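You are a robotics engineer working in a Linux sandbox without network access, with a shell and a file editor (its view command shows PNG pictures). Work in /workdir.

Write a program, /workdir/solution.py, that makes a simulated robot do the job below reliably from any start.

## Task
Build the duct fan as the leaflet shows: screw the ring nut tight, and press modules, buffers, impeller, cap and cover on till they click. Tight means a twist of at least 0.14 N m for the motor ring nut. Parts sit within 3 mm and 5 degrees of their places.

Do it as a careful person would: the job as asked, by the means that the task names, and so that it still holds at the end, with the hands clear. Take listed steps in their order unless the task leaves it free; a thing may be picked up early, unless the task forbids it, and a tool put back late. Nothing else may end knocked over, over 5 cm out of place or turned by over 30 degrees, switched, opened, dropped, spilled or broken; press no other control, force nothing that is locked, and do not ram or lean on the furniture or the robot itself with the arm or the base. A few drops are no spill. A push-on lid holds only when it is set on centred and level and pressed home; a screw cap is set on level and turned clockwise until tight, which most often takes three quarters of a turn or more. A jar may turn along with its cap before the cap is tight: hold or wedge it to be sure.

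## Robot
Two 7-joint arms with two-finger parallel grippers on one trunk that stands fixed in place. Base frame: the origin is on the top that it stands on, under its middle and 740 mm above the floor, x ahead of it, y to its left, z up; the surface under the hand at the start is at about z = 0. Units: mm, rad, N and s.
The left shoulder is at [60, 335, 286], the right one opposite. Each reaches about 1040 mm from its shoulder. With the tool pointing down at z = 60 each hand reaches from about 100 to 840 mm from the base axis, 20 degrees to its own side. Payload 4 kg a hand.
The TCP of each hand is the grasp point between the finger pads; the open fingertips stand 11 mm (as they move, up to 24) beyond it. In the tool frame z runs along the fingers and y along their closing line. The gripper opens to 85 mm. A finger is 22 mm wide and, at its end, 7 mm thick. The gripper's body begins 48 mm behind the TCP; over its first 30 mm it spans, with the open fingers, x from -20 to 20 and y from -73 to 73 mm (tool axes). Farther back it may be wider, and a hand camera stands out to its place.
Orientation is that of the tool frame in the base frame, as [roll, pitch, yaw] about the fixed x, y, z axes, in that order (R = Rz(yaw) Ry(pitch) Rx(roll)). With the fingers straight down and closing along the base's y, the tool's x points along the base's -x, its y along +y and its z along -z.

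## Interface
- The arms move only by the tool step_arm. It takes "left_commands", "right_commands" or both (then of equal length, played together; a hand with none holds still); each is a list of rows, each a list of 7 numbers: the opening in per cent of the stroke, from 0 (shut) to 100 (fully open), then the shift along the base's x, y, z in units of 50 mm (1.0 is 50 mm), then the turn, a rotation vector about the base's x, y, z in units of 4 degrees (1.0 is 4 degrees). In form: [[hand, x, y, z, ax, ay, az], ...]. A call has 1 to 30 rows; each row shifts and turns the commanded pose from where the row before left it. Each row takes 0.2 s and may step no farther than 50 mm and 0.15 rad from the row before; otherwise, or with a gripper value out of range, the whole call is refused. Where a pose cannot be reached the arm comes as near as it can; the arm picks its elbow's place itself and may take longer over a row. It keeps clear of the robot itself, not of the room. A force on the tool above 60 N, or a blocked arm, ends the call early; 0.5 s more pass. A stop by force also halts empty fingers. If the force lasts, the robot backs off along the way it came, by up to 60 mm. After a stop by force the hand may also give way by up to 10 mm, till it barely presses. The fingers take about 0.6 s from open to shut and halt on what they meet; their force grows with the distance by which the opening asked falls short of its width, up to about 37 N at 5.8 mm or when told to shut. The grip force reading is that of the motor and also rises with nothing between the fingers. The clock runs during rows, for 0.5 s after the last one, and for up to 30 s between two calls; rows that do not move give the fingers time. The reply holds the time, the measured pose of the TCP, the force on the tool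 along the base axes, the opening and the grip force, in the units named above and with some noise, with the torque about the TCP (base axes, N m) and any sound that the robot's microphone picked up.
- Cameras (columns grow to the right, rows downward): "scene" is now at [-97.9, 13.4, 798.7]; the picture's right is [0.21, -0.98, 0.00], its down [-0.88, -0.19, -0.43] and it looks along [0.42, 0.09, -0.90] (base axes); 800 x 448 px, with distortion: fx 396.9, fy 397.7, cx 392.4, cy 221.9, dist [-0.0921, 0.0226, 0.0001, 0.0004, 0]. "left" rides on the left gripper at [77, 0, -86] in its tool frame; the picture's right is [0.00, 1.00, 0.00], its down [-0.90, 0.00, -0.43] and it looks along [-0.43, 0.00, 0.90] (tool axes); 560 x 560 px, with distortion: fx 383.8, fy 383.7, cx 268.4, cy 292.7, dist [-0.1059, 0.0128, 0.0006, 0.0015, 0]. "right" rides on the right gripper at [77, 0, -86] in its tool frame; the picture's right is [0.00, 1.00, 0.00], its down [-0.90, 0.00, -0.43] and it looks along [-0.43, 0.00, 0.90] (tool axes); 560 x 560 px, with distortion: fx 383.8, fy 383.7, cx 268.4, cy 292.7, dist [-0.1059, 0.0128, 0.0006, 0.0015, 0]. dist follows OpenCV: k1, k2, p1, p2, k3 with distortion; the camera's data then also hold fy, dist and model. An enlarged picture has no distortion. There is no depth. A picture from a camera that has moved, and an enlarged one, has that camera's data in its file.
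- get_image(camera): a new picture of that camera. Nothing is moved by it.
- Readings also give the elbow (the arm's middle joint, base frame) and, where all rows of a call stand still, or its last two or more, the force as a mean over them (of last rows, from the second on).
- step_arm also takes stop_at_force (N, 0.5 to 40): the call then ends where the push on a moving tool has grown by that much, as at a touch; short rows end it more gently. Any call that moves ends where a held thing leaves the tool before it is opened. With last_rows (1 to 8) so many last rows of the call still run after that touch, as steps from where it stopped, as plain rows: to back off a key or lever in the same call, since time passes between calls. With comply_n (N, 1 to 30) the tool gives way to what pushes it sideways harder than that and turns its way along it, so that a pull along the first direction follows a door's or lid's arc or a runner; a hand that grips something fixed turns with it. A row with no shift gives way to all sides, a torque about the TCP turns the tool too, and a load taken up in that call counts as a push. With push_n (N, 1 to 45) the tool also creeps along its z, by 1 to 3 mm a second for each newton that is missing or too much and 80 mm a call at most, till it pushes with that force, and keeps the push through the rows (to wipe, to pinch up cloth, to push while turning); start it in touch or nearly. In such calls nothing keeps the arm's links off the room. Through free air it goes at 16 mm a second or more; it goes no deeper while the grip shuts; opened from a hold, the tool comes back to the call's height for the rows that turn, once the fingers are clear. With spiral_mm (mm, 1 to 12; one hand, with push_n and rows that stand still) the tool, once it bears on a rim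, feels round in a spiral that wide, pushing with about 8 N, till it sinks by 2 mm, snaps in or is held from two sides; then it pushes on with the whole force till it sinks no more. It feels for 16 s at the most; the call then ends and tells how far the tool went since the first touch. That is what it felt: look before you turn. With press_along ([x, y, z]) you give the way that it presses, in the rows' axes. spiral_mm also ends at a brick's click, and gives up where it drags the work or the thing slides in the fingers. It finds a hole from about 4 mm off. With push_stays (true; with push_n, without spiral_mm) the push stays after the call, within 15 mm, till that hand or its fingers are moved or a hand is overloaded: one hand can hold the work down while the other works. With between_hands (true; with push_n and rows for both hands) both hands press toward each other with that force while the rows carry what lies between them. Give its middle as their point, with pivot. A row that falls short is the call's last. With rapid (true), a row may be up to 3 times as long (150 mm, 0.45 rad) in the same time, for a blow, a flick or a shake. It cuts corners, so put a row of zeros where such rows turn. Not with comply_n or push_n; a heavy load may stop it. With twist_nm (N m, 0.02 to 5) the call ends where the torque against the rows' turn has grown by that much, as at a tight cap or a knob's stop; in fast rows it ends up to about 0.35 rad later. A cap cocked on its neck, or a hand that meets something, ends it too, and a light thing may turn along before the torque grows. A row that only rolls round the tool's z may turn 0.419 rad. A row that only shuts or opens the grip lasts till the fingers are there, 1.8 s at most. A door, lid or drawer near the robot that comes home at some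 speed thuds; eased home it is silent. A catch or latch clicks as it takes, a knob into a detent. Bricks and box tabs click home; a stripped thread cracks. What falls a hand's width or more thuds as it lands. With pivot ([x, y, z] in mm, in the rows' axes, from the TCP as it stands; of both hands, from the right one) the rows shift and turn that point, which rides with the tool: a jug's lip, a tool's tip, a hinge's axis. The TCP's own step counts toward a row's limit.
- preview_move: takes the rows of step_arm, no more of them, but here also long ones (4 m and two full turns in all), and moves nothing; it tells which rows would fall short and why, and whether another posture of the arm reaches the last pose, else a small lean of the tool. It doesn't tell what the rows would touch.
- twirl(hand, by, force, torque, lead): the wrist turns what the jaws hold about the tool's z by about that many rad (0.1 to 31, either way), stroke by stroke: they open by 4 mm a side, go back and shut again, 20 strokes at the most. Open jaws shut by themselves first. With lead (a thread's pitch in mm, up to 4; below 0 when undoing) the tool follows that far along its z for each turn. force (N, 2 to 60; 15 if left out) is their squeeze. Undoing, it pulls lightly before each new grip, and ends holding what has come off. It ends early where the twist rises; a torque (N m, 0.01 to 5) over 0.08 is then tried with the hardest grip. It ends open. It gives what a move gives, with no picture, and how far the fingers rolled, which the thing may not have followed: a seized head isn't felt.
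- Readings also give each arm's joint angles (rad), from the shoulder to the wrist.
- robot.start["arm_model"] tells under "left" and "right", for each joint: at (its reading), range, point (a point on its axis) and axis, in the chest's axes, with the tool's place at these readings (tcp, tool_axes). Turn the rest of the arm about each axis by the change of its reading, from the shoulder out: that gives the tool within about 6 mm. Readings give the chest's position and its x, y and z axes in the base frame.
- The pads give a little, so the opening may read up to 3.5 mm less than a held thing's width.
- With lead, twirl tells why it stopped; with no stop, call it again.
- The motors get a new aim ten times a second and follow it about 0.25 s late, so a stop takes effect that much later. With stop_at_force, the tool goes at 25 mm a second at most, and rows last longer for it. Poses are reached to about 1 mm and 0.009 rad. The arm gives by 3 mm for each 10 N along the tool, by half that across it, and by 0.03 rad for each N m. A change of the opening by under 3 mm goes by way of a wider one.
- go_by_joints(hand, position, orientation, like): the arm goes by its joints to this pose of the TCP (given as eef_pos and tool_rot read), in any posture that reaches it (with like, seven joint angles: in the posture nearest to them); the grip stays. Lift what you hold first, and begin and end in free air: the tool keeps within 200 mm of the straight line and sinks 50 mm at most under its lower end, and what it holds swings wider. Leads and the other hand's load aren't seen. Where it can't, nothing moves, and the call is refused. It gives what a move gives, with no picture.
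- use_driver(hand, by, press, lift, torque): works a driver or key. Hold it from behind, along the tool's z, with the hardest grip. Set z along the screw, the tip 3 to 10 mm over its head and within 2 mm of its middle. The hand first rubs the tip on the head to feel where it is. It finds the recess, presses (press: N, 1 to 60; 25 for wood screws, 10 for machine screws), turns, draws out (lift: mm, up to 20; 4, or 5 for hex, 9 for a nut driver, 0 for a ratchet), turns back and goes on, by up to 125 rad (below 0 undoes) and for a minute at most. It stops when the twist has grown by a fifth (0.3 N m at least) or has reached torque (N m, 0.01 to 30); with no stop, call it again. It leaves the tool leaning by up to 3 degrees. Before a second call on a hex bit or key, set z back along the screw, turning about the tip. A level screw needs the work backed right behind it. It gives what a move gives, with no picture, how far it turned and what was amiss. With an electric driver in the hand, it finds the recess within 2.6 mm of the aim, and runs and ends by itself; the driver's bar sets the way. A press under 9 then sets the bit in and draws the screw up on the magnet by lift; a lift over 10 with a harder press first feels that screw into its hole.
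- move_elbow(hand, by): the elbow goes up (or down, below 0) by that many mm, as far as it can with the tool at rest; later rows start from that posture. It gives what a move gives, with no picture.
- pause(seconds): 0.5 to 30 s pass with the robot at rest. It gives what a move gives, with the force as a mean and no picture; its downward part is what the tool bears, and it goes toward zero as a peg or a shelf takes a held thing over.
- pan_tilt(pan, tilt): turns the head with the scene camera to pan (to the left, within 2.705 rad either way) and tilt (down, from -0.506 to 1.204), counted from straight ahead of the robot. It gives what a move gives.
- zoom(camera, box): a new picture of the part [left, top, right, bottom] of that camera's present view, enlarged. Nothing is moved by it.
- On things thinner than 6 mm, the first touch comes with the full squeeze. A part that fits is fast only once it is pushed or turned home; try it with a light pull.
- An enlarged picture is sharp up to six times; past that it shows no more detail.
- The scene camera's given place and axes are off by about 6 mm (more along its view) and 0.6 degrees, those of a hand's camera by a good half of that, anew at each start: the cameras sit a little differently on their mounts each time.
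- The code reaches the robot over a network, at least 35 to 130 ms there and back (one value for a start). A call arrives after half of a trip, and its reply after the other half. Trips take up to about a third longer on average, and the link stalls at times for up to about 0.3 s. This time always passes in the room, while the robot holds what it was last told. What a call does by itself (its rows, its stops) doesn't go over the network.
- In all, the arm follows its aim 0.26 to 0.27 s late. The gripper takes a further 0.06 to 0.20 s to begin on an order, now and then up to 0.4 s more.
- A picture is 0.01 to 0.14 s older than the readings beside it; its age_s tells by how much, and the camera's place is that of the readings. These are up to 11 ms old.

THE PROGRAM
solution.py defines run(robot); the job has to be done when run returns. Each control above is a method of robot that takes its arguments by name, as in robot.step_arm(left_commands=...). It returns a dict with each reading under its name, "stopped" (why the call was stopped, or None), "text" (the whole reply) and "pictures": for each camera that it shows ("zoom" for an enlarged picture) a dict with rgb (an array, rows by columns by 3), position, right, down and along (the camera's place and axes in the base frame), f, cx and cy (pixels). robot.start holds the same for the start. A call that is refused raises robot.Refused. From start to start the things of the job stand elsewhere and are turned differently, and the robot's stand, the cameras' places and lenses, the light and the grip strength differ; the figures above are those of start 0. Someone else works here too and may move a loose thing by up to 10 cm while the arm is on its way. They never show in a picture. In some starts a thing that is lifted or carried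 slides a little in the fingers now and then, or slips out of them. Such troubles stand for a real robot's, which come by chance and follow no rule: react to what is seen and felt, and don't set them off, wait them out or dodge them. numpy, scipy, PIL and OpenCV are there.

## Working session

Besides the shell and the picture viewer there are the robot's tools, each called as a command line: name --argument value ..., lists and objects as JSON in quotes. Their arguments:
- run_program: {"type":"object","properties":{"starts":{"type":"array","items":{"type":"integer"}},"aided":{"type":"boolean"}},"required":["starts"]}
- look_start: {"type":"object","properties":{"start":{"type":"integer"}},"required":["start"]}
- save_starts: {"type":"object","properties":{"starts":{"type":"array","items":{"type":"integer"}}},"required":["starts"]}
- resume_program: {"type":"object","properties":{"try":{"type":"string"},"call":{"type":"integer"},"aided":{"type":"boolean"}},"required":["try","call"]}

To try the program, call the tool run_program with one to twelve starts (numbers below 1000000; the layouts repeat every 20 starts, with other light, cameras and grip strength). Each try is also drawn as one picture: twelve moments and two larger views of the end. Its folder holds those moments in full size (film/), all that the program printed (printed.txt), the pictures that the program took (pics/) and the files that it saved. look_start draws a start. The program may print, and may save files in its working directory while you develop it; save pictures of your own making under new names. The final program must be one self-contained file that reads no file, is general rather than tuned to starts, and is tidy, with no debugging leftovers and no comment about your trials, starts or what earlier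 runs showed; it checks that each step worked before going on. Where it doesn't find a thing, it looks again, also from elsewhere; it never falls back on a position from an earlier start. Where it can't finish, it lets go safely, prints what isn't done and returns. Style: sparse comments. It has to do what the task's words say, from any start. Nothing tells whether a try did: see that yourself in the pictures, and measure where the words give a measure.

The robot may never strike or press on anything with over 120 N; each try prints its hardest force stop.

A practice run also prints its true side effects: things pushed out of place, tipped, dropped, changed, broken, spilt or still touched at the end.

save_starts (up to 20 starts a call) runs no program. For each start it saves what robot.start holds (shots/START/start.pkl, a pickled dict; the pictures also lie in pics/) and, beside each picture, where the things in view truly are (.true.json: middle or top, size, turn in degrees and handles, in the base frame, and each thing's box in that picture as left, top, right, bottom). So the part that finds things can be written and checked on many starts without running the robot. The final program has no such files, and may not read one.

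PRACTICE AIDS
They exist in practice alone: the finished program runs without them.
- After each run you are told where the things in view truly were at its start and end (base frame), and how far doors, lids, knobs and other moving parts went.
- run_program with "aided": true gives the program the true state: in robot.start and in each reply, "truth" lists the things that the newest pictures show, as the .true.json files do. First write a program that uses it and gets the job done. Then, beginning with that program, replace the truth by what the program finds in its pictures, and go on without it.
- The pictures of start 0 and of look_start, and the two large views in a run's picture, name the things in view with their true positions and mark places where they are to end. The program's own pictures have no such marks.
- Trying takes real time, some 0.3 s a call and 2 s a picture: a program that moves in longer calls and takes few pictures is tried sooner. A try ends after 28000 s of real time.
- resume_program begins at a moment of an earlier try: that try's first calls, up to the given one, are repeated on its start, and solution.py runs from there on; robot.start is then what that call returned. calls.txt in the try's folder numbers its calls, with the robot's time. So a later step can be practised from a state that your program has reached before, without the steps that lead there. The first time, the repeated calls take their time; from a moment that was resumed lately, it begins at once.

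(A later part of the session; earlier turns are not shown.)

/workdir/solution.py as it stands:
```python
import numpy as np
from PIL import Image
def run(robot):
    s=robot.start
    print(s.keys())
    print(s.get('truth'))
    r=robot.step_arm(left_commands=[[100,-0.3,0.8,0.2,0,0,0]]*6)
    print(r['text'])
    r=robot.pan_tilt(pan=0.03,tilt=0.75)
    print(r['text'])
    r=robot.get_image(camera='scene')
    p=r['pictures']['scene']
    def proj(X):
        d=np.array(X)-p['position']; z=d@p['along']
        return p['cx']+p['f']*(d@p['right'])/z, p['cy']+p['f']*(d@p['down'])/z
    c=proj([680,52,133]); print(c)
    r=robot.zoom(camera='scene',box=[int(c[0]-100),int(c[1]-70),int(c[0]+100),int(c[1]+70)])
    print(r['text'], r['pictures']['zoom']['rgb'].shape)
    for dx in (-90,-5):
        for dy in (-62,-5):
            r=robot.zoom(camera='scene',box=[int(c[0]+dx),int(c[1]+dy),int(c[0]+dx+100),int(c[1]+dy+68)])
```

View /workdir/runs/003_start1/pics/005_zoom.png

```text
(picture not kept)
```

View /workdir/runs/003_start1/pics/007_zoom.png

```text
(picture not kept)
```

View /workdir/runs/003_start1/pics/006_zoom.png

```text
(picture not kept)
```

View /workdir/runs/003_start1/pics/008_zoom.png

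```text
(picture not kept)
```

```bash
cd /workdir; python3 -c "
from PIL import Image
W=Image.new('RGB',(4*500,5*280))
for s in range(20):
    im=Image.open(f'shots/{s}/pics/000_scene.png').convert('RGB')
    import pickle
    d=pickle.load(open(f'shots/{s}/start.pkl','rb'))
    im=Image.fromarray(d['pictures']['scene']['rgb']).crop((150,60,650,340))
    W.paste(im,((s%4)*500,(s//4)*280))
W.save('pics/all_scene.png')
"; python3 -c "import numpy,scipy,cv2,PIL;print(numpy.__version__,scipy.__version__,cv2.__version__,PIL.__version__)"; which gcc g++ cc clang; python3 -c "import matplotlib" ; python3 -c "import mujoco"; python3 -c "import torch"
```

```text
2.3.5 1.16.1 4.12.0 12.3.0which: no gcc in (/usr/local/sbin:/usr/local/bin:/usr/sbin:/usr/bin:/sbin:/bin)
which: no g++ in (/usr/local/sbin:/usr/local/bin:/usr/sbin:/usr/bin:/sbin:/bin)
which: no cc in (/usr/local/sbin:/usr/local/bin:/usr/sbin:/usr/bin:/sbin:/bin)
which: no clang in (/usr/local/sbin:/usr/local/bin:/usr/sbin:/usr/bin:/sbin:/bin)
Traceback (most recent call last):
  File "<string>", line 1, in <module>
    import matplotlib
ModuleNotFoundError: No module named 'matplotlib'
Traceback (most recent call last):
  File "<string>", line 1, in <module>
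    import torch
ModuleNotFoundError: No module named 'torch'
```

View /workdir/pics/all_scene.png

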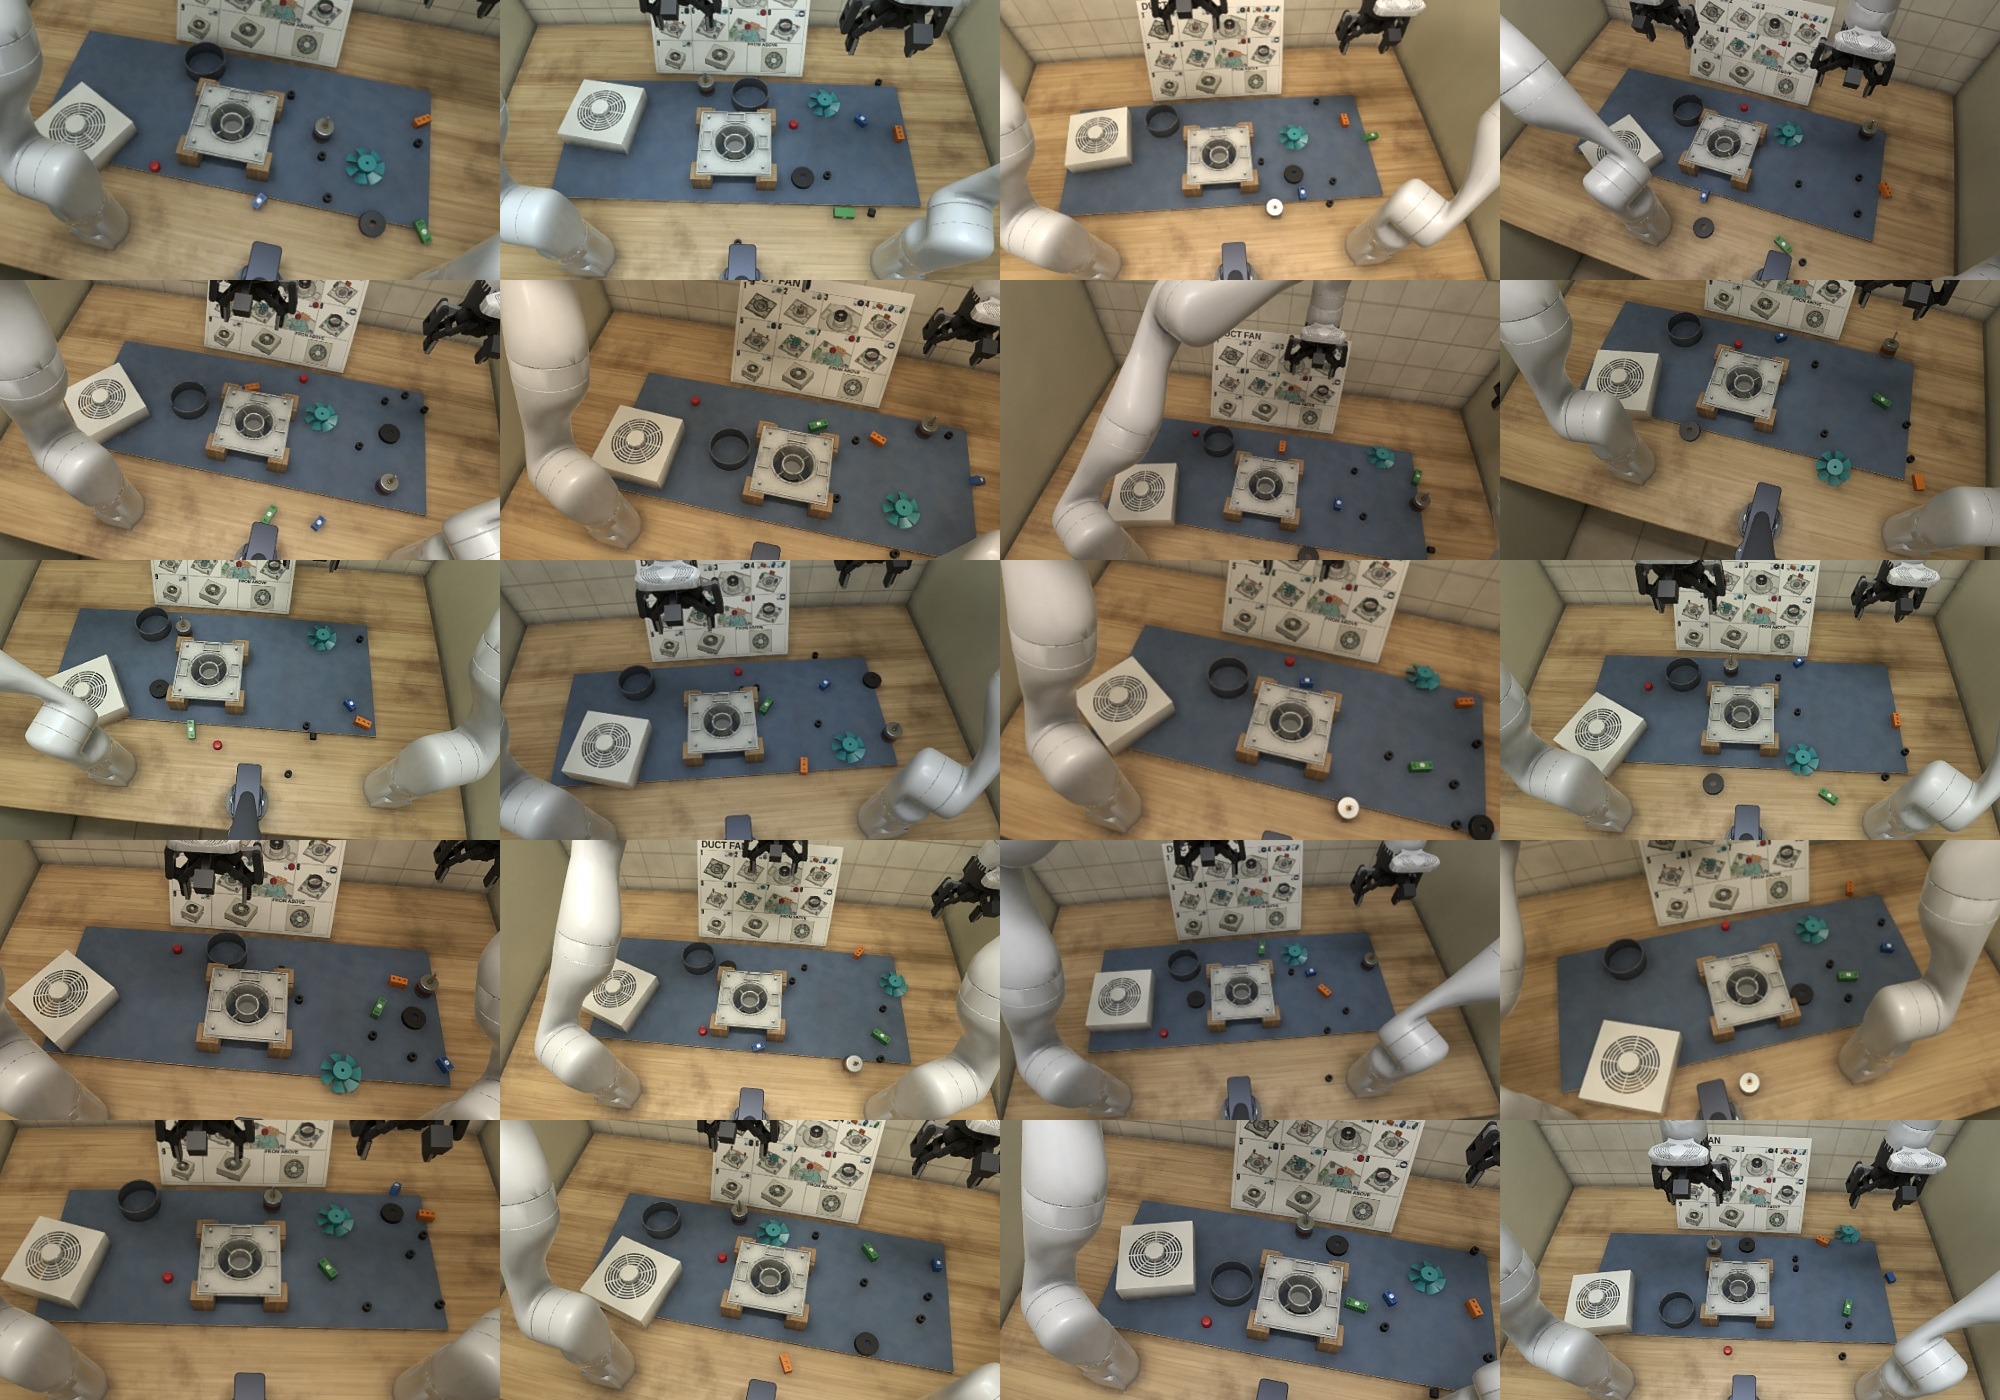

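```bash
mkdir -p /workdir/dev; cd /workdir; cat > dev/base0.py <<'EOF'
import numpy as np, cv2, pickle, time
from scipy.spatial.transform import Rotation as Rot
np.set_printoptions(precision=2, suppress=True, linewidth=160)
DOWN=np.diag([-1.,1,-1])
def rz(a): return Rot.from_rotvec([0,0,a]).as_matrix()
def rv(v): return Rot.from_rotvec(v).as_matrix()
def logm(R): return Rot.from_matrix(R).as_rotvec()
class Bot:
    def __init__(s,robot):
        s.r=robot; s.last=robot.start; s.g={h:100 for h in('left','right')}; s.log=[]
        s.truth=robot.start.get('truth')
    def call(s,name,**k):
        r=getattr(s.r,name)(**k)
        if 'left_eef_pos' in r: s.last=r
        if r.get('truth'): s.truth=r['truth']
        return r
    def pose(s,h):
        return np.array(s.last[h+'_eef_pos'],float), Rot.from_euler('xyz',s.last[h+'_tool_rot']).as_matrix()
    def rows(s,h,dp,dr,step=40,rstep=0.14,n=None):
        n=n or int(max(1,np.ceil(np.linalg.norm(dp)/step),np.ceil(np.linalg.norm(dr)/rstep)))
        return [[s.g[h],*(np.array(dp)/n/50).tolist(),*(np.degrees(dr)/n/4).tolist()]]*n
    def play(s,h,rows,**k):
        for i in range(0,len(rows),30):
            r=s.call('step_arm',**{h+'_commands':rows[i:i+30]},**k)
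            if r['stopped']: print('STOP',r['stopped']); break
        return r
    def go(s,h,p,R=None,step=40,settle=0,**k):
        p0,R0=s.pose(h)
        R=R0 if R is None else R
        return s.play(h,s.rows(h,np.array(p)-p0,logm(R@R0.T),step)+[[s.g[h],0,0,0,0,0,0]]*settle,**k)
    def grip(s,h,g,n=2):
        s.g[h]=g
        return s.play(h,[[g,0,0,0,0,0,0]]*n)
    def thing(s,name,i=0):
        t=s.truth
        if isinstance(t,dict): t=t['things']
        return [x for x in t if name in x['name']][i]
    def zoom_at(s,h,X,half):
        p,R=s.pose(h)
        c=p+R@np.array([77,0,-86.]); d=R.T@(np.array(X)-c)
        x,y,z=d[1],d@[-0.9019,0,-0.432],d@[-0.432,0,0.9019]
        a,b=x/z,y/z; k=1-0.1*(a*a+b*b)
        u,v=275+384*a*k,285+384*b*k; w=384*half/z
        box=[int(np.clip(t,0,560)) for t in(u-w,v-w,u+w,v+w)]
        r=s.call('zoom',camera=h,box=box)
        return r
def view_pose(X,dist,yaw,elev):
    """tool pose whose camera looks at X; elev = angle of the view from straight down"""
    R=rz(yaw)@rv([0,np.radians(25.6)-elev,0])@DOWN
    along=R@np.array([-0.432,0,0.9019])
    return np.array(X)-along*dist-R@np.array([77,0,-86.]),R
EOF
cat > dev/e1.py <<'EOF'
def run(robot):
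    b=Bot(robot)
    T={t['name']:np.array(t['centre']) for t in b.truth}
    print(T)
    h='right'
    b.go('left',[300,450,380])
    H=T['fan housing']+[0,0,20]
    for yaw,el,d in((0,0,260),(0,0.45,260),(0,0.9,260),(1.2,0.6,260)):
        p,R=view_pose(H,d,yaw,el); print(p)
        r=b.go(h,p,R,settle=2); print(r['text'])
        r=b.zoom_at(h,H,110)
        r=b.zoom_at(h,H,50)
    for n,half in(('fan motor',50),('motor ring nut',36),('timer module',32),('humidity module',30),('terminal block',30),('rubber buffer',20),('fan impeller',52)):
        for el in (0.1,0.9):
            p,R=view_pose(T[n],260,0,el)
            r=b.go(h,p,R,settle=2)
            r=b.zoom_at(h,T[n],half)
    b.go(h,[350,-350,380],DOWN)
    h='left'
    for n,half in(('shaft cap',25),('air guide ring',60),('fan grille cover',120)):
        for el in (0.1,0.9):
            p,R=view_pose(T[n],280,0,el)
            r=b.go(h,p,R,settle=2)
            r=b.zoom_at(h,T[n],half)
EOF
cat dev/base0.py dev/e1.py > solution.py
```

```text
(no output)
```

run_program --starts '[16]' --aided true

```text
start 16: the program ran to its end; ended at 66 s after 54 calls; force stops 0; side effects: none; picture: runs/004_start16/film.png
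truly, at the start (base frame, mm): fan motor middle [506.0, -47.0, 49.0], turned -134.0 degrees; air guide ring middle [505.0, 278.0, 28.0], turned -87.0 degrees; motor ring nut middle [490.0, -340.0, 16.0], turned 49.0 degrees; timer module middle [328.0, -169.0, 21.0], turned 125.0 degrees; humidity module middle [566.0, -360.0, 17.0], turned -124.0 degrees; terminal block middle [482.0, -421.0, 21.0], turned 84.0 degrees; rubber buffer middle [241.0, -249.0, 17.0], turned 136.0 degrees; rubber buffer middle [250.0, -411.0, 17.0], turned 17.0 degrees; rubber buffer middle [374.0, -365.0, 17.0], turned 6.0 degrees; rubber buffer middle [427.0, -405.0, 17.0], turned 35.0 degrees; fan impeller middle [465.0, -198.0, 21.0], turned -115.0 degrees; shaft cap middle [303.0, 186.0, 17.0], turned 19.0 degrees; fan grille cover middle [326.0, 434.0, 45.0], turned 165.0 degrees; fan housing middle [325.0, 25.0, 44.0], turned -90.0 degrees; duct fan work board middle [375.0, 25.0, 34.0], turned -90.0 degrees; duct fan leaflet middle [670.0, 25.0, 133.0], turned -90.0 degrees
truly, at the end (base frame, mm): fan motor middle [506.0, -47.0, 49.0], turned -134.0 degrees; air guide ring middle [505.0, 278.0, 28.0], turned -87.0 degrees; motor ring nut middle [490.0, -340.0, 16.0], turned 49.0 degrees; timer module middle [328.0, -169.0, 21.0], turned 125.0 degrees; humidity module middle [566.0, -360.0, 17.0], turned -124.0 degrees; terminal block middle [482.0, -421.0, 21.0], turned 84.0 degrees; rubber buffer middle [241.0, -249.0, 17.0], turned 136.0 degrees; rubber buffer middle [250.0, -411.0, 17.0], turned 17.0 degrees; rubber buffer middle [374.0, -365.0, 17.0], turned 6.0 degrees; rubber buffer middle [427.0, -405.0, 17.0], turned 35.0 degrees; fan impeller middle [465.0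, -198.0, 21.0], turned -115.0 degrees; shaft cap middle [303.0, 186.0, 17.0], turned 19.0 degrees; fan grille cover middle [326.0, 434.0, 45.0], turned 165.0 degrees; fan housing middle [325.0, 25.0, 44.0], turned -90.0 degrees
ht_mean force: [0.01, 0.03, -0.18]
right_ft_torque: [-0.02, -0.01, -0.03]
right_opening: 85.3
right_grip_force: 0.1
right_joint angles: [1.094, 0.36, 0.129, 1.733, -0.047, 1.049, 2.187]
right_elbow: [133.1, -202.2, 677.2]
right joints allow a turn about the tool's z of: [6.283, -2.094]
chest position: [0.0, 0.2, 285.8]
chest axes: [[1.0, 0.0, 0.0], [0.0, 1.0, 0.0], [0.0, 0.0, 1.0]]
head pan, tilt: [0.028, 1.108]
[228.23  25.   182.04]
time_s: 9.7
left_eef_pos: [301.2, 448.4, 378.6]
left_tool_rot: [-3.141, 0.0, -3.141]
left_force: [-1.0, 0.2, 0.6]
left_mean force: [0.12, -0.02, -0.19]
left_ft_torque: [0.02, -0.01, 0.02]
left_opening: 85.2
left_grip_force: 0.1
left_joint angles: [1.112, -0.44, 1.023, 1.754, 0.374, 1.625, 3.028]
left_elbow: [-10.4, 491.8, 669.9]
right_eef_pos: [228.6, 25.0, 182.3]
right_tool_rot: [3.138, 0.447, -3.139]
right_force: [0.0, -0.4, -0.6]
right_mean force: [-0.07, 0.24, 0.13]
right_ft_torque: [0.01, 0.0, -0.02]
right_opening: 85.3
right_grip_force: 0.0
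right_joint angles: [1.836, 0.34, 0.468, 2.047, 0.429, 0.75, 1.435]
right_elbow: [27.7, -191.1, 682.1]
right joints allow a turn about the tool's z of: [3.84, -1.92]
chest position: [0.0, 0.2, 285.8]
chest axes: [[1.0, 0.0, 0.0], [0.0, 1.0, 0.0], [0.0, 0.0, 1.0]]
head pan, tilt: [0.028, 1.108]
[304.14 -28.65 205.37]
time_s: 13.4
left_eef_pos: [301.3, 448.4, 378.6]
left_tool_rot: [-3.141, 0.0, -3.141]
left_force: [-0.1, 0.7, -0.4]
left_mean force: [-0.19, 0.24, -0.03]
left_ft_torque: [0.0, -0.01, -0.01]
left_opening: 85.2
left_grip_force: 0.0
left_joint angles: [1.112, -0.44, 1.023, 1.754, 0.374, 1.625, 3.028]
left_elbow: [-10.4, 491.8, 669.9]
right_eef_pos: [304.8, -29.3, 204.2]
right_tool_rot: [-3.139, 0.155, -1.941]
right_force: [-0.9, 0.0, 0.1]
right_mean force: [0.08, -0.27, 0.43]
right_ft_torque: [0.02, 0.02, -0.04]
right_opening: 85.3
right_grip_force: 0.0
right_joint angles: [0.052, 0.389, -1.035, 1.969, 0.415, 0.848, 3.058]
right_elbow: [214.4, -331.2, 676.3]
right joints allow a turn about the tool's z of: [6.283, -0.873]
chest position: [0.0, 0.2, 285.8]
chest axes: [[1.0, 0.0, 0.0], [0.0, 1.0, 0.0], [0.0, 0.0, 1.0]]
head pan, tilt: [0.028, 1.108]
STOP stopped in row 4 (right hand): the arm was blocked (upper arm on something outside); the commanded pose is now the measured one
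STOP stopped in row 4 (right hand): the arm was blocked; the commanded pose is now the measured one
STOP stopped in row 4 (left hand): the arm was blocked; the commanded pose is now the measured one
```

View /workdir/runs/004_start16/film.png

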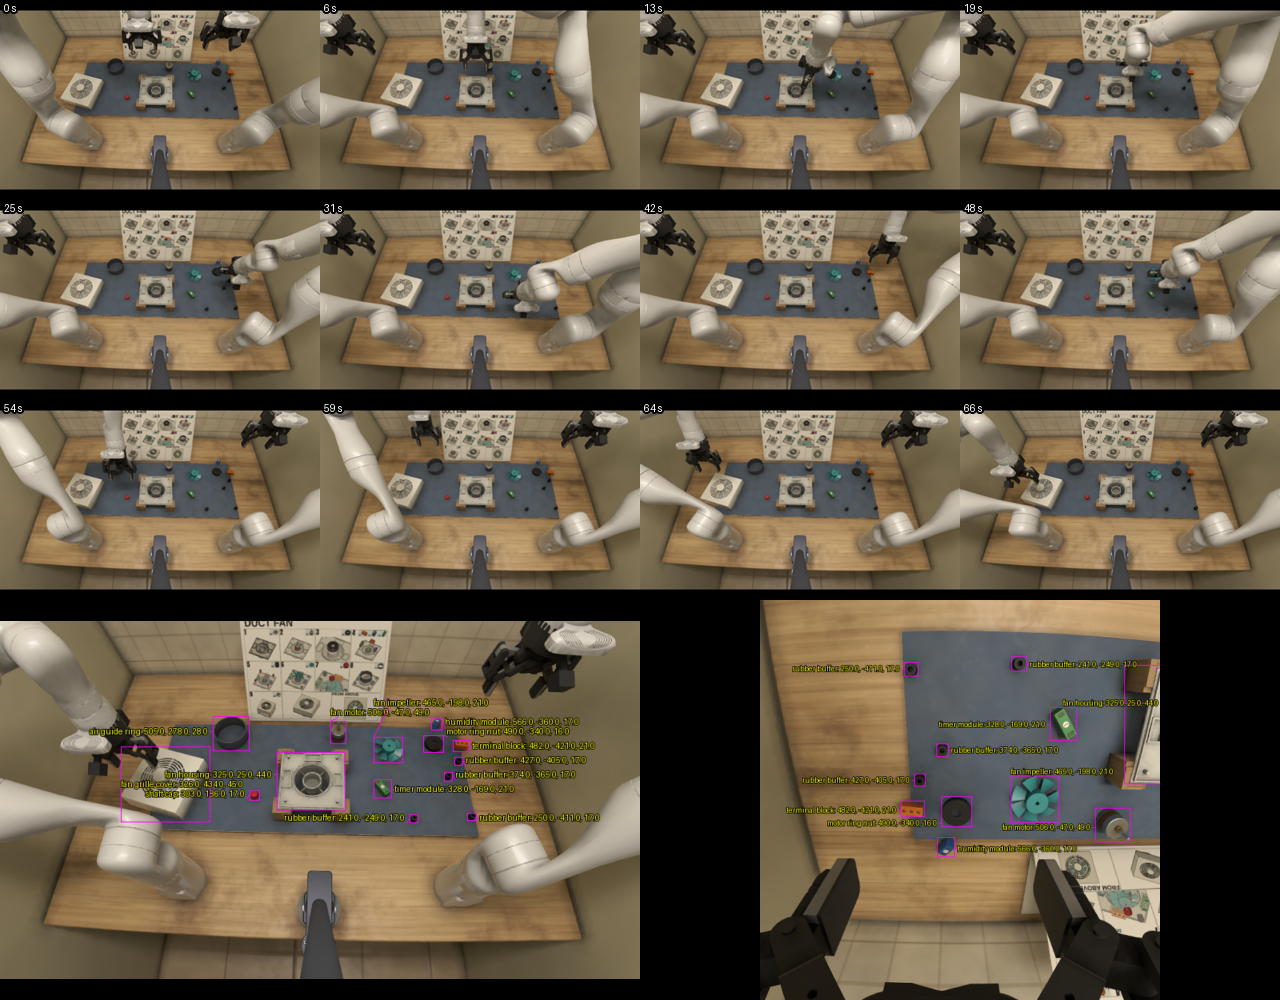

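```bash
cd /workdir; cat > dev/mont.py <<'EOF'
import sys,glob
from PIL import Image,ImageDraw
def mont(files,out,cols=4,size=480):
    ims=[Image.open(f).convert('RGB') for f in files]
    w=size;h=int(size*max(i.height/i.width for i in ims))
    W=Image.new('RGB',(cols*w,((len(ims)+cols-1)//cols)*h))
    for k,(i,f) in enumerate(zip(ims,files)):
        i=i.resize((w,int(w*i.height/i.width)),Image.LANCZOS)
        ImageDraw.Draw(i).text((3,3),f.split('/')[-1],fill=(255,255,0))
        W.paste(i,((k%cols)*w,(k//cols)*h))
    W.save(out)
if __name__=='__main__':
    mont(sys.argv[4:],sys.argv[1],int(sys.argv[2]),int(sys.argv[3]))
EOF
ls runs/004_start16/pics/*.png | tr '\n' ' '; cat runs/004_start16/calls.txt | tr '\n' ';'; python3 dev/mont.py pics/m1.png 4 480 $(ls runs/004_start16/pics/*zoom.png | head -8);  python3 dev/mont.py pics/m2.png 5 390 $(ls runs/004_start16/pics/*zoom.png | tail -n +9)
```

```text
runs/004_start16/pics/000_left.png runs/004_start16/pics/000_right.png runs/004_start16/pics/000_scene.png runs/004_start16/pics/004_zoom.png runs/004_start16/pics/005_zoom.png runs/004_start16/pics/007_zoom.png runs/004_start16/pics/008_zoom.png runs/004_start16/pics/010_zoom.png runs/004_start16/pics/011_zoom.png runs/004_start16/pics/014_zoom.png runs/004_start16/pics/015_zoom.png runs/004_start16/pics/017_zoom.png runs/004_start16/pics/020_zoom.png runs/004_start16/pics/022_zoom.png runs/004_start16/pics/025_zoom.png runs/004_start16/pics/027_zoom.png runs/004_start16/pics/030_zoom.png runs/004_start16/pics/032_zoom.png runs/004_start16/pics/035_zoom.png runs/004_start16/pics/037_zoom.png runs/004_start16/pics/039_zoom.png runs/004_start16/pics/042_zoom.png runs/004_start16/pics/044_zoom.png runs/004_start16/pics/046_zoom.png runs/004_start16/pics/049_zoom.png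 runs/004_start16/pics/053_zoom.png runs/004_start16/pics/055_zoom.png runs/004_start16/pics/058_zoom.png runs/004_start16/pics/060_zoom.png runs/004_start16/pics/063_zoom.png runs/004_start16/pics/065_zoom.png 1 3.2 s step_arm;2 5.8 s step_arm;3 5.9 s zoom;4 6.0 s zoom;5 7.8 s step_arm;6 7.8 s zoom;7 7.9 s zoom;8 9.7 s step_arm;9 9.8 s zoom;10 9.8 s zoom;11 13.4 s step_arm;12 13.5 s zoom;13 13.5 s zoom;14 16.5 s step_arm;15 16.6 s zoom;16 19.0 s step_arm;17 19.1 s zoom;18 21.9 s step_arm;19 21.9 s zoom;20 25.1 s step_arm;21 25.1 s zoom;22 28.6 s step_arm;23 28.7 s zoom;24 30.9 s step_arm;25 30.9 s zoom;26 34.3 s step_arm;27 34.4 s zoom;28 36.9 s step_arm;29 36.9 s zoom;30 39.4 s step_arm;31 39.4 s zoom;32 40.6 s step_arm;33 40.7 s zoom;34 42.1 s step_arm;35 42.1 s zoom;36 43.4 s step_arm;37 43.5 s zoom;38 45.7 s step_arm;39 45.8 s zoom;40 48.4 s step_arm;41 48.5 s zoom;42 51.5 s step_arm;43 54.3 s step_arm;44 54.4 s zoom;45 56.4 s step_arm;46 56.4 s zoom;47 59.4 s step_arm;48 59.5 s zoom;49 61.9 s step_arm;50 61.9 s zoom;51 64.5 s step_arm;52 64.5 s zoom;53 65.9 s step_arm;54 66.0 s zoom;
```

View /workdir/pics/m1.png

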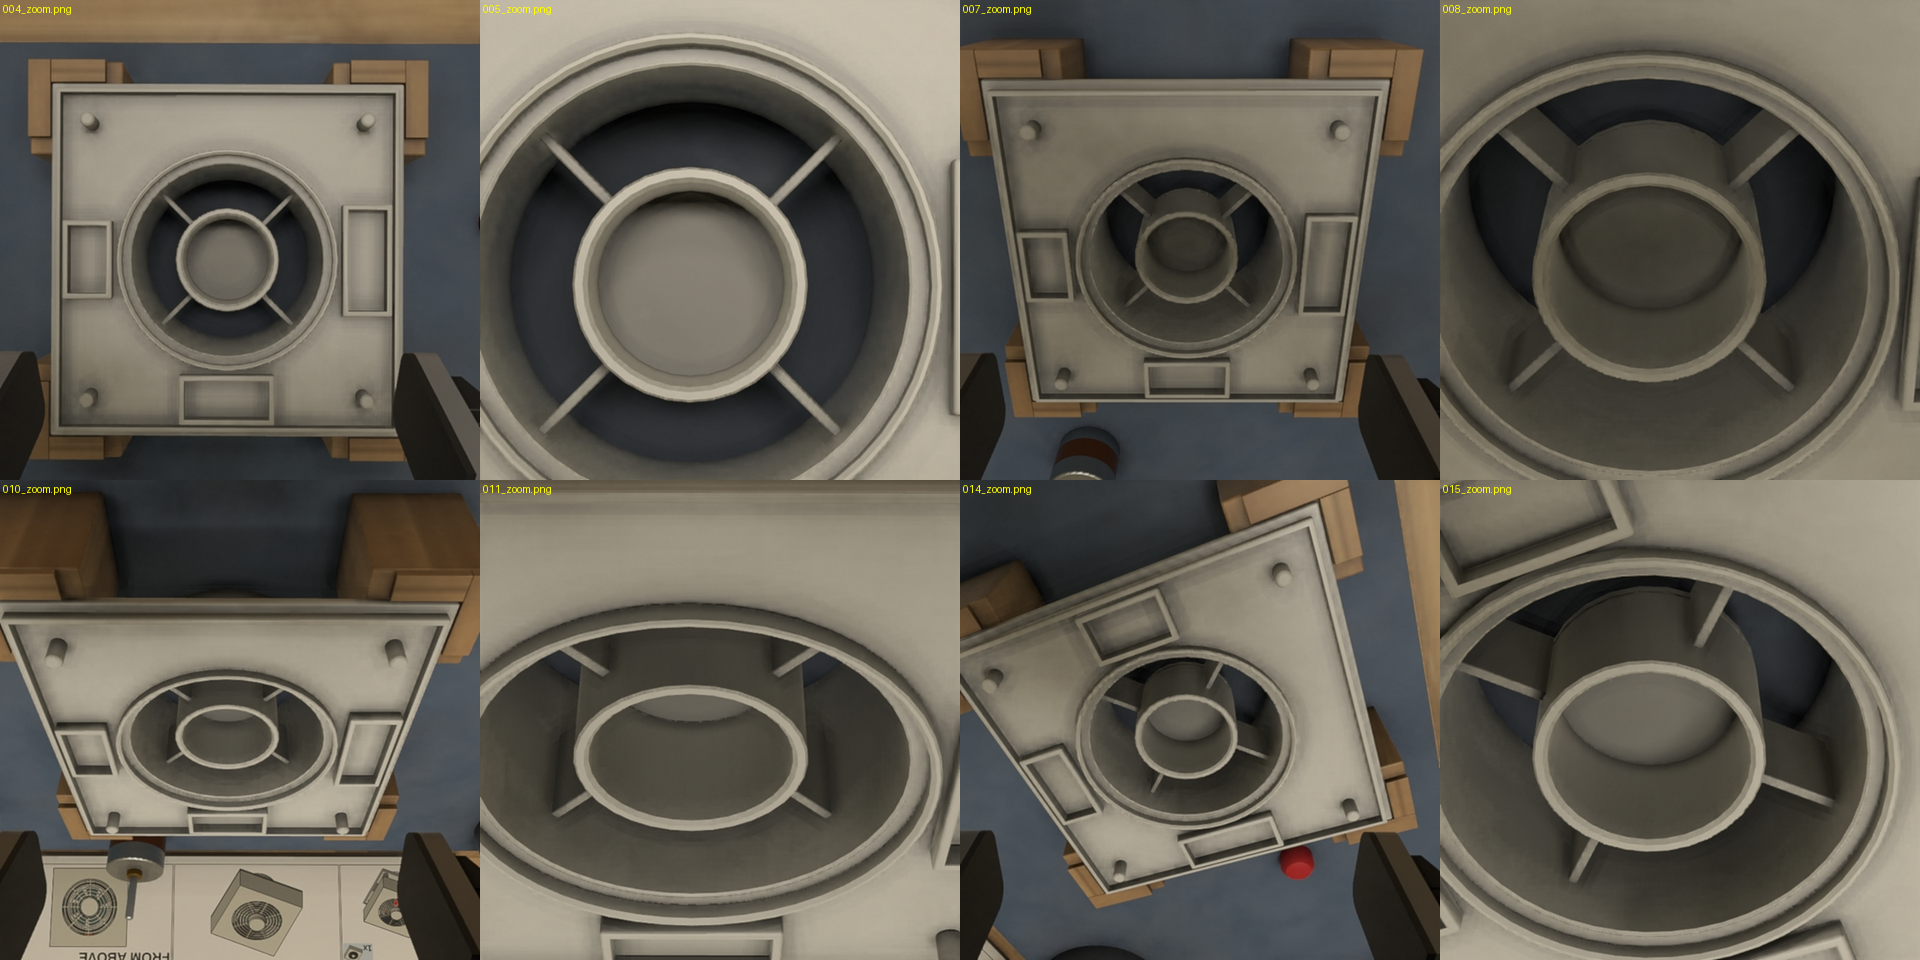

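View /workdir/pics/m2.png

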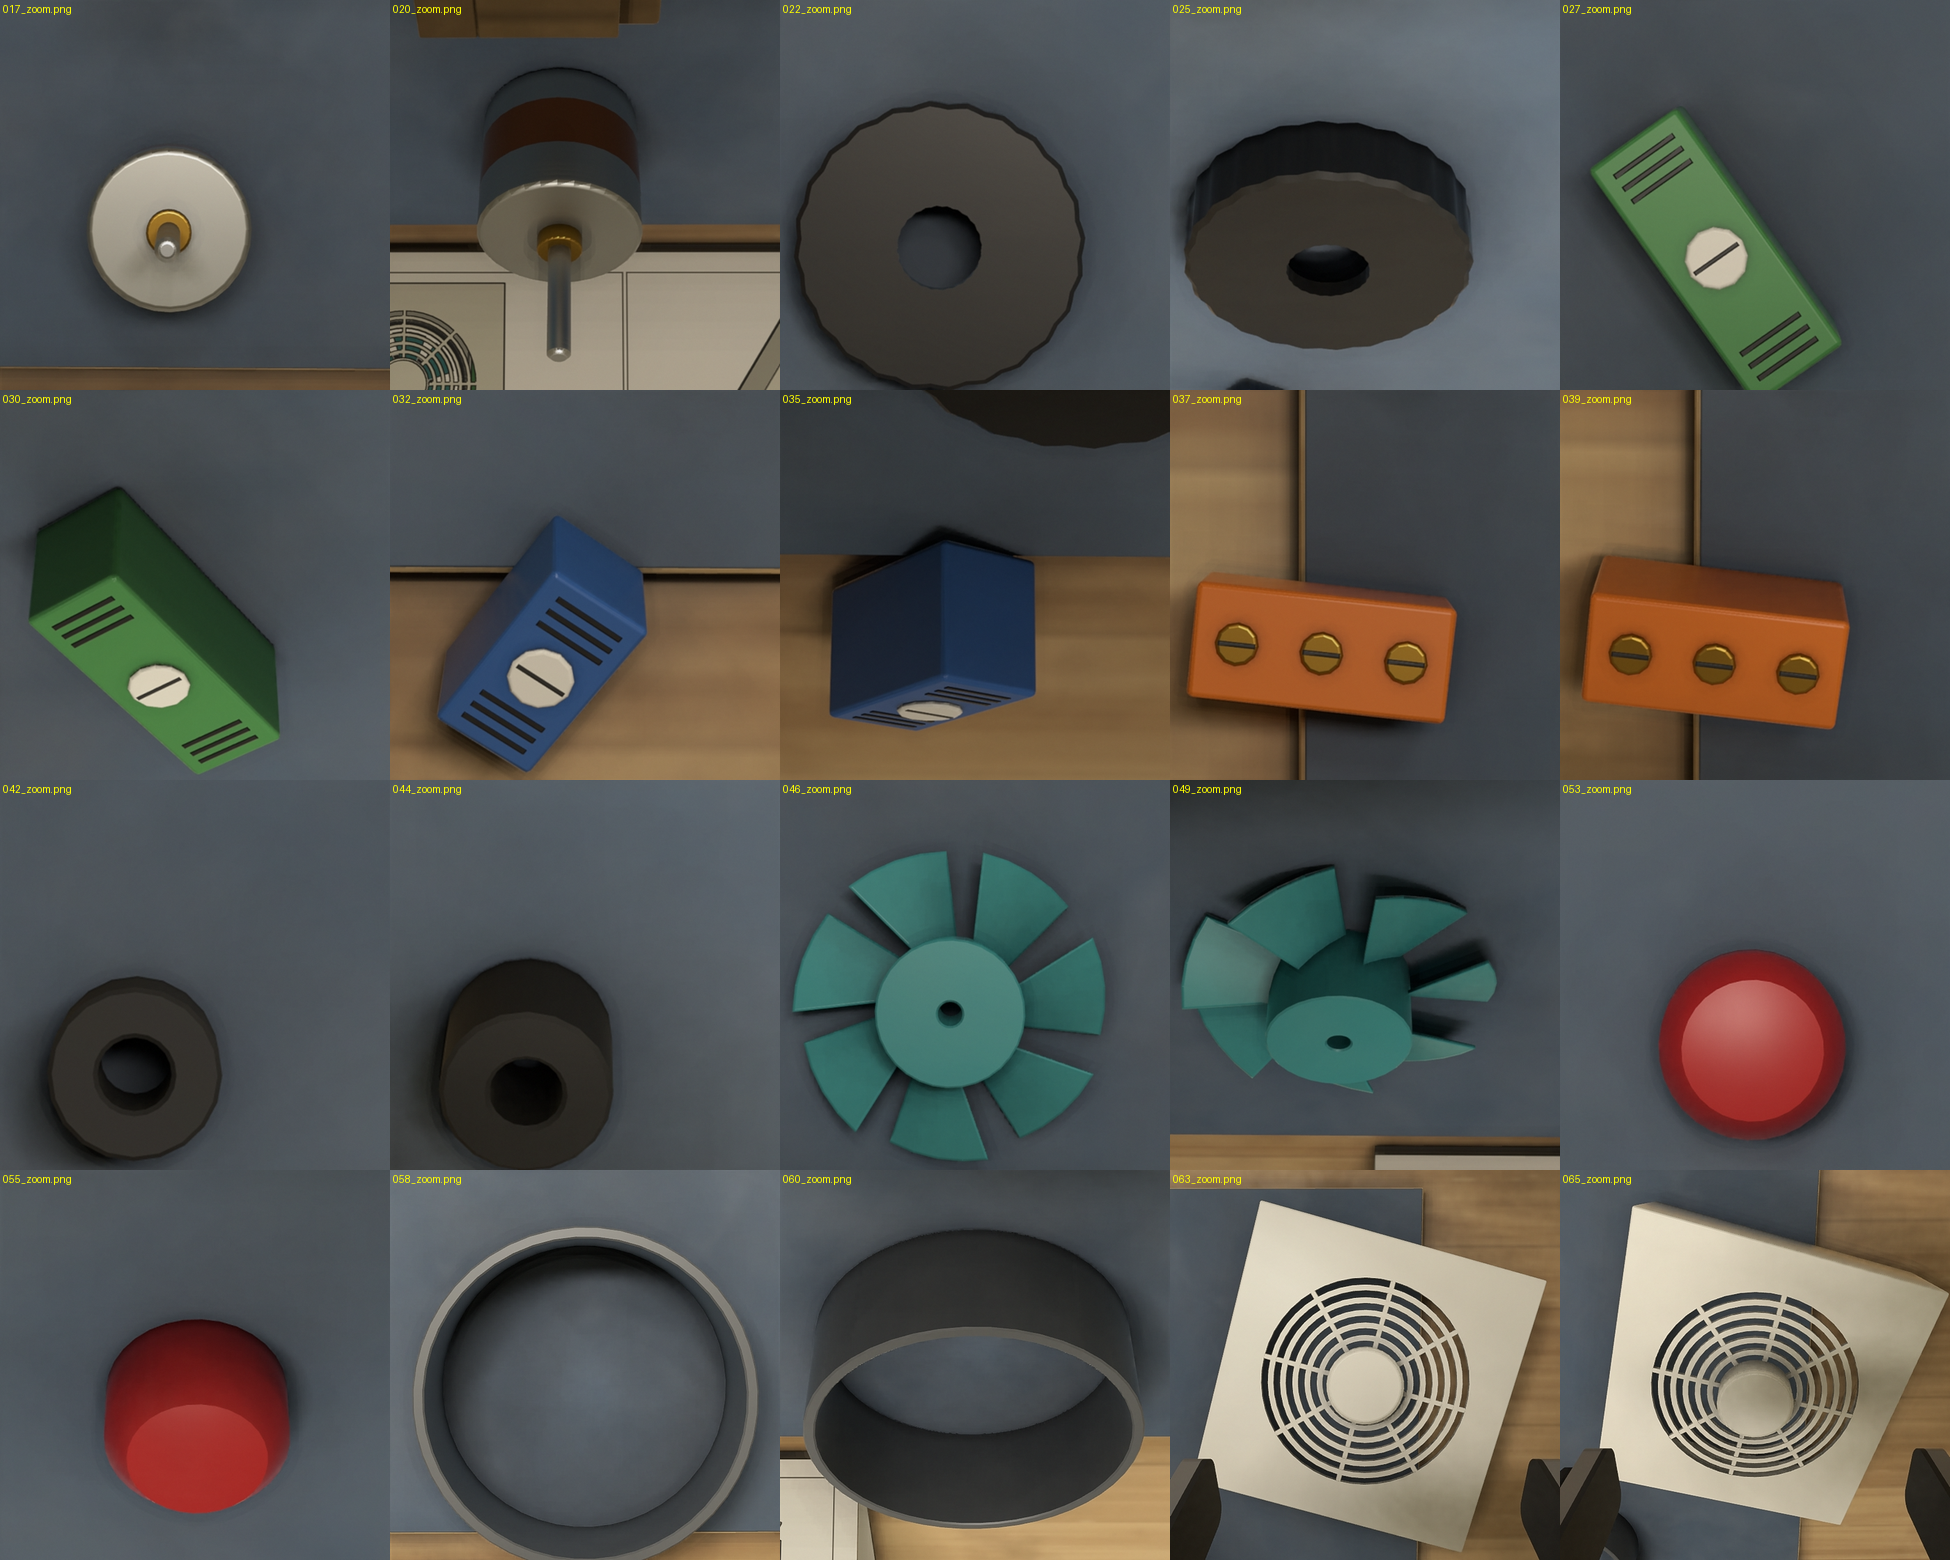

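```bash
cd /workdir; cat > dev/util.py <<'EOF'
import numpy as np, cv2, json, pickle
from PIL import Image
def load(png):
    c=json.load(open(png[:-4]+'.json'))
    c={k:(np.array(v,float) if isinstance(v,list) else v) for k,v in c.items()}
    c['rgb']=np.array(Image.open(png).convert('RGB'))
    return c
def proj(c,X):
    d=np.asarray(X,float)-c['position']
    z=d@c['along']; x=d@c['right']/z; y=d@c['down']/z
    if 'dist' in c:
        k1,k2,p1,p2,k3=c['dist']; r=x*x+y*y; k=1+k1*r+k2*r*r
        x,y=x*k+2*p1*x*y+p2*(r+2*x*x),y*k+p1*(r+2*y*y)+2*p2*x*y
    return np.stack([c['cx']+c['f']*x,c['cy']+c.get('fy',c['f'])*y],-1)
def ortho(c,x0,x1,y0,y1,z,res=1.0):
    xs=np.arange(x1,x0,-res); ys=np.arange(y1,y0,-res)
    G=np.stack(np.meshgrid(xs,ys,indexing='ij')+(np.full((len(xs),len(ys)),z),),-1)
    uv=proj(c,G).astype(np.float32)
    return cv2.remap(c['rgb'],uv[...,0],uv[...,1],cv2.INTER_CUBIC)
def grid(im,x1,y1,res,step,col=(255,255,0)):
    im=im.copy(); H,W=im.shape[:2]
    for x in np.arange(np.ceil((x1-H*res)/step)*step,x1,step):
        r=int(round((x1-x)/res)); cv2.line(im,(0,r),(W,r),col,1); cv2.putText(im,'%g'%x,(2,r-2),0,0.4,col)
    for y in np.arange(np.ceil((y1-W*res)/step)*step,y1,step):
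        r=int(round((y1-y)/res)); cv2.line(im,(r,0),(r,H),col,1); cv2.putText(im,'%g'%y,(r+2,12),0,0.4,col)
    return im
EOF
python3 - <<'EOF'
import sys; sys.path.insert(0,'/workdir/dev')
from util import *
ims=[]
for s in (16,3,15,5):
    c=pickle.load(open(f'/workdir/shots/{s}/start.pkl','rb'))['pictures']['scene']
    ims.append(grid(ortho(c,-200,900,-950,1050,0,2.2),900,1050,2.2,100))
Image.fromarray(np.vstack([np.hstack(ims[:2]),np.hstack(ims[2:])])).save('/workdir/pics/m1.png')
EOF
```

```text
(no output)
```

View /workdir/pics/m1.png

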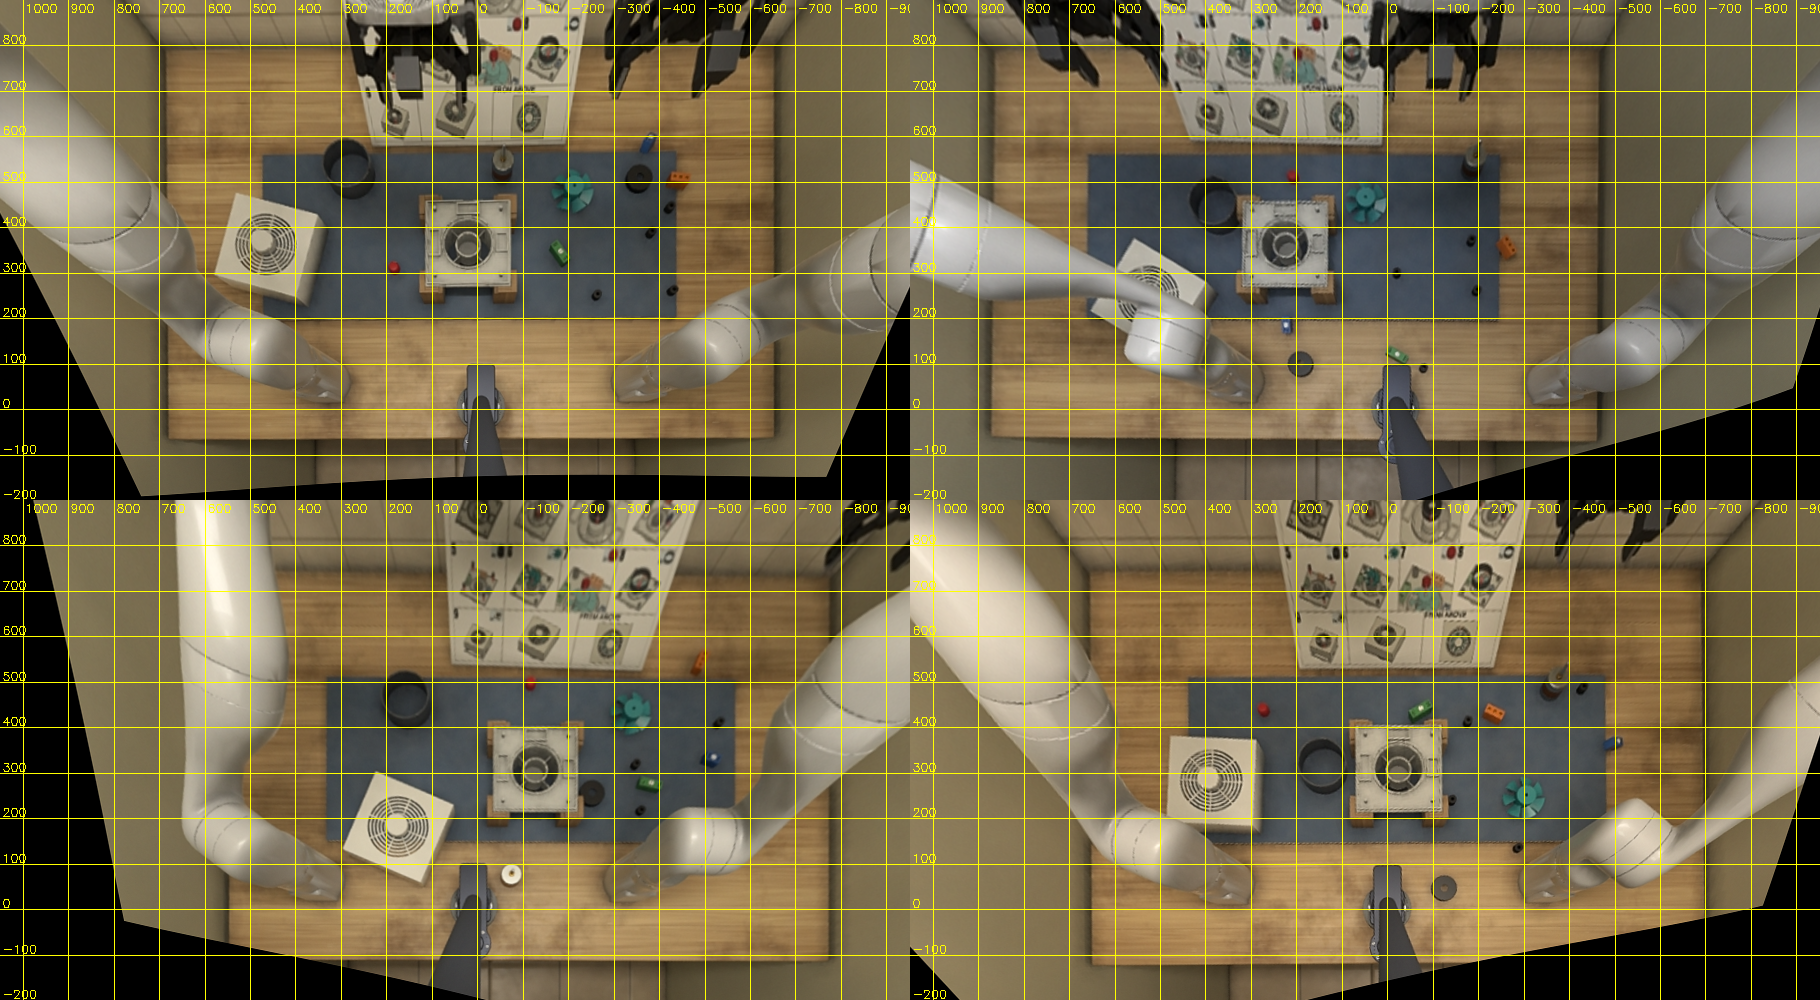

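```bash
cd /workdir; cat > dev/kin0.py <<'EOF'
class Kin:
    def __init__(s,m,chest):
        s.at=np.array(m['at']); s.rng=np.array(m['range']); s.pt=np.array(m['point'])+chest
        s.ax=np.array(m['axis']); s.ax/=np.linalg.norm(s.ax,axis=1)[:,None]
        s.tcp=np.array(m['tcp'])+chest; s.R=Rot.from_matrix(np.array(m['tool_axes']).T).as_matrix()
    def fk(s,q):
        R=np.eye(3); t=np.zeros(3); P=[];A=[]
        Rs=Rot.from_rotvec(s.ax*(np.array(q)-s.at)[:,None]).as_matrix()
        for i in range(7):
            P.append(R@s.pt[i]+t); A.append(R@s.ax[i])
            t=t+R@(s.pt[i]-Rs[i]@s.pt[i]); R=R@Rs[i]
        return R@s.tcp+t,R@s.R,np.array(P),np.array(A)
    def jac(s,q,w):
        p,R,P,A=s.fk(q)
        return p,R,np.vstack([np.cross(A,p-P).T/1000,A.T*w])
    def ik(s,q,p1,R1,it=20,w=0.3):
        q=np.array(q,float)
        for _ in range(it):
            p,R,J=s.jac(q,w)
            e=np.r_[(p1-p)/1000,logm(R1@R.T)*w]
            if np.linalg.norm(e)<1e-5: break
            q+=J.T@np.linalg.solve(J@J.T+1e-5*np.eye(6),e)
        return q
EOF
cat > dev/e2.py <<'EOF'
def run(robot):
    b=Bot(robot); L=[]
    def rec(tag,r):
        L.append((tag,{k:v for k,v in r.items() if k not in('pictures','truth')}))
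        print(tag,r['time_s'],r['right_eef_pos'],r['right_joint angles'],r['right_elbow'],r['stopped'])
    rec('start',robot.start)
    h='right'
    rec('l',b.go('left',[380,330,380]))
    for p in ([400,-200,250],[450,-200,150],[400,-200,150],[350,-200,150],[300,-200,150],[300,-100,150],[300,0,150],[325,25,250],[400,-100,200],[450,-300,200],[400,-300,200],[350,-300,200]):
        rec('go',b.go(h,p,DOWN))
    rec('hold',b.grip(h,100,10))
    r=b.call('move_elbow',hand=h,by=60); rec('elb',r); print(r['text'])
    rec('hold',b.grip(h,100,10))
    rec('go',b.go(h,[350,-300,150],DOWN))
    rec('go',b.go(h,[350,-300,200],DOWN))
    K=Kin(robot.start['arm_model'][h],np.array(robot.start['chest position']))
    for q0 in ([0,0,0,1.9,0,1.2,1.57],):
        q=K.ik(q0,np.array([350,-300,200.]),DOWN); print(q)
        r=b.call('go_by_joints',hand=h,position=[350,-300,200],orientation=[np.pi,0,np.pi],like=q.tolist()); rec('gbj',r); print(r['text'])
        rec('hold',b.grip(h,100,10))
        for p in ([350,-300,150],[350,-300,200],[330,-300,200],[330,-250,200],[330,-150,200],[330,-300,200]):
            rec('go',b.go(h,p,DOWN))
    r=b.call('preview_move',right_commands=[[100,-3,0,-2,0,0,0]]); print(r['text']); print(r.keys())
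    r=b.call('preview_move',right_commands=[[100,0,0,0,0,0,40]]); print(r['text'])
    for g in (80,60,40,20,10,5,0,30,100):
        r=b.grip(h,g,1); print(g,r['time_s'],r['right_opening'],r['right_grip_force'])
        b.call('get_image',camera=h)
    pickle.dump(L,open('log.pkl','wb'))
EOF
cat dev/base0.py dev/kin0.py dev/e2.py > solution.py
```

```text
(no output)
```

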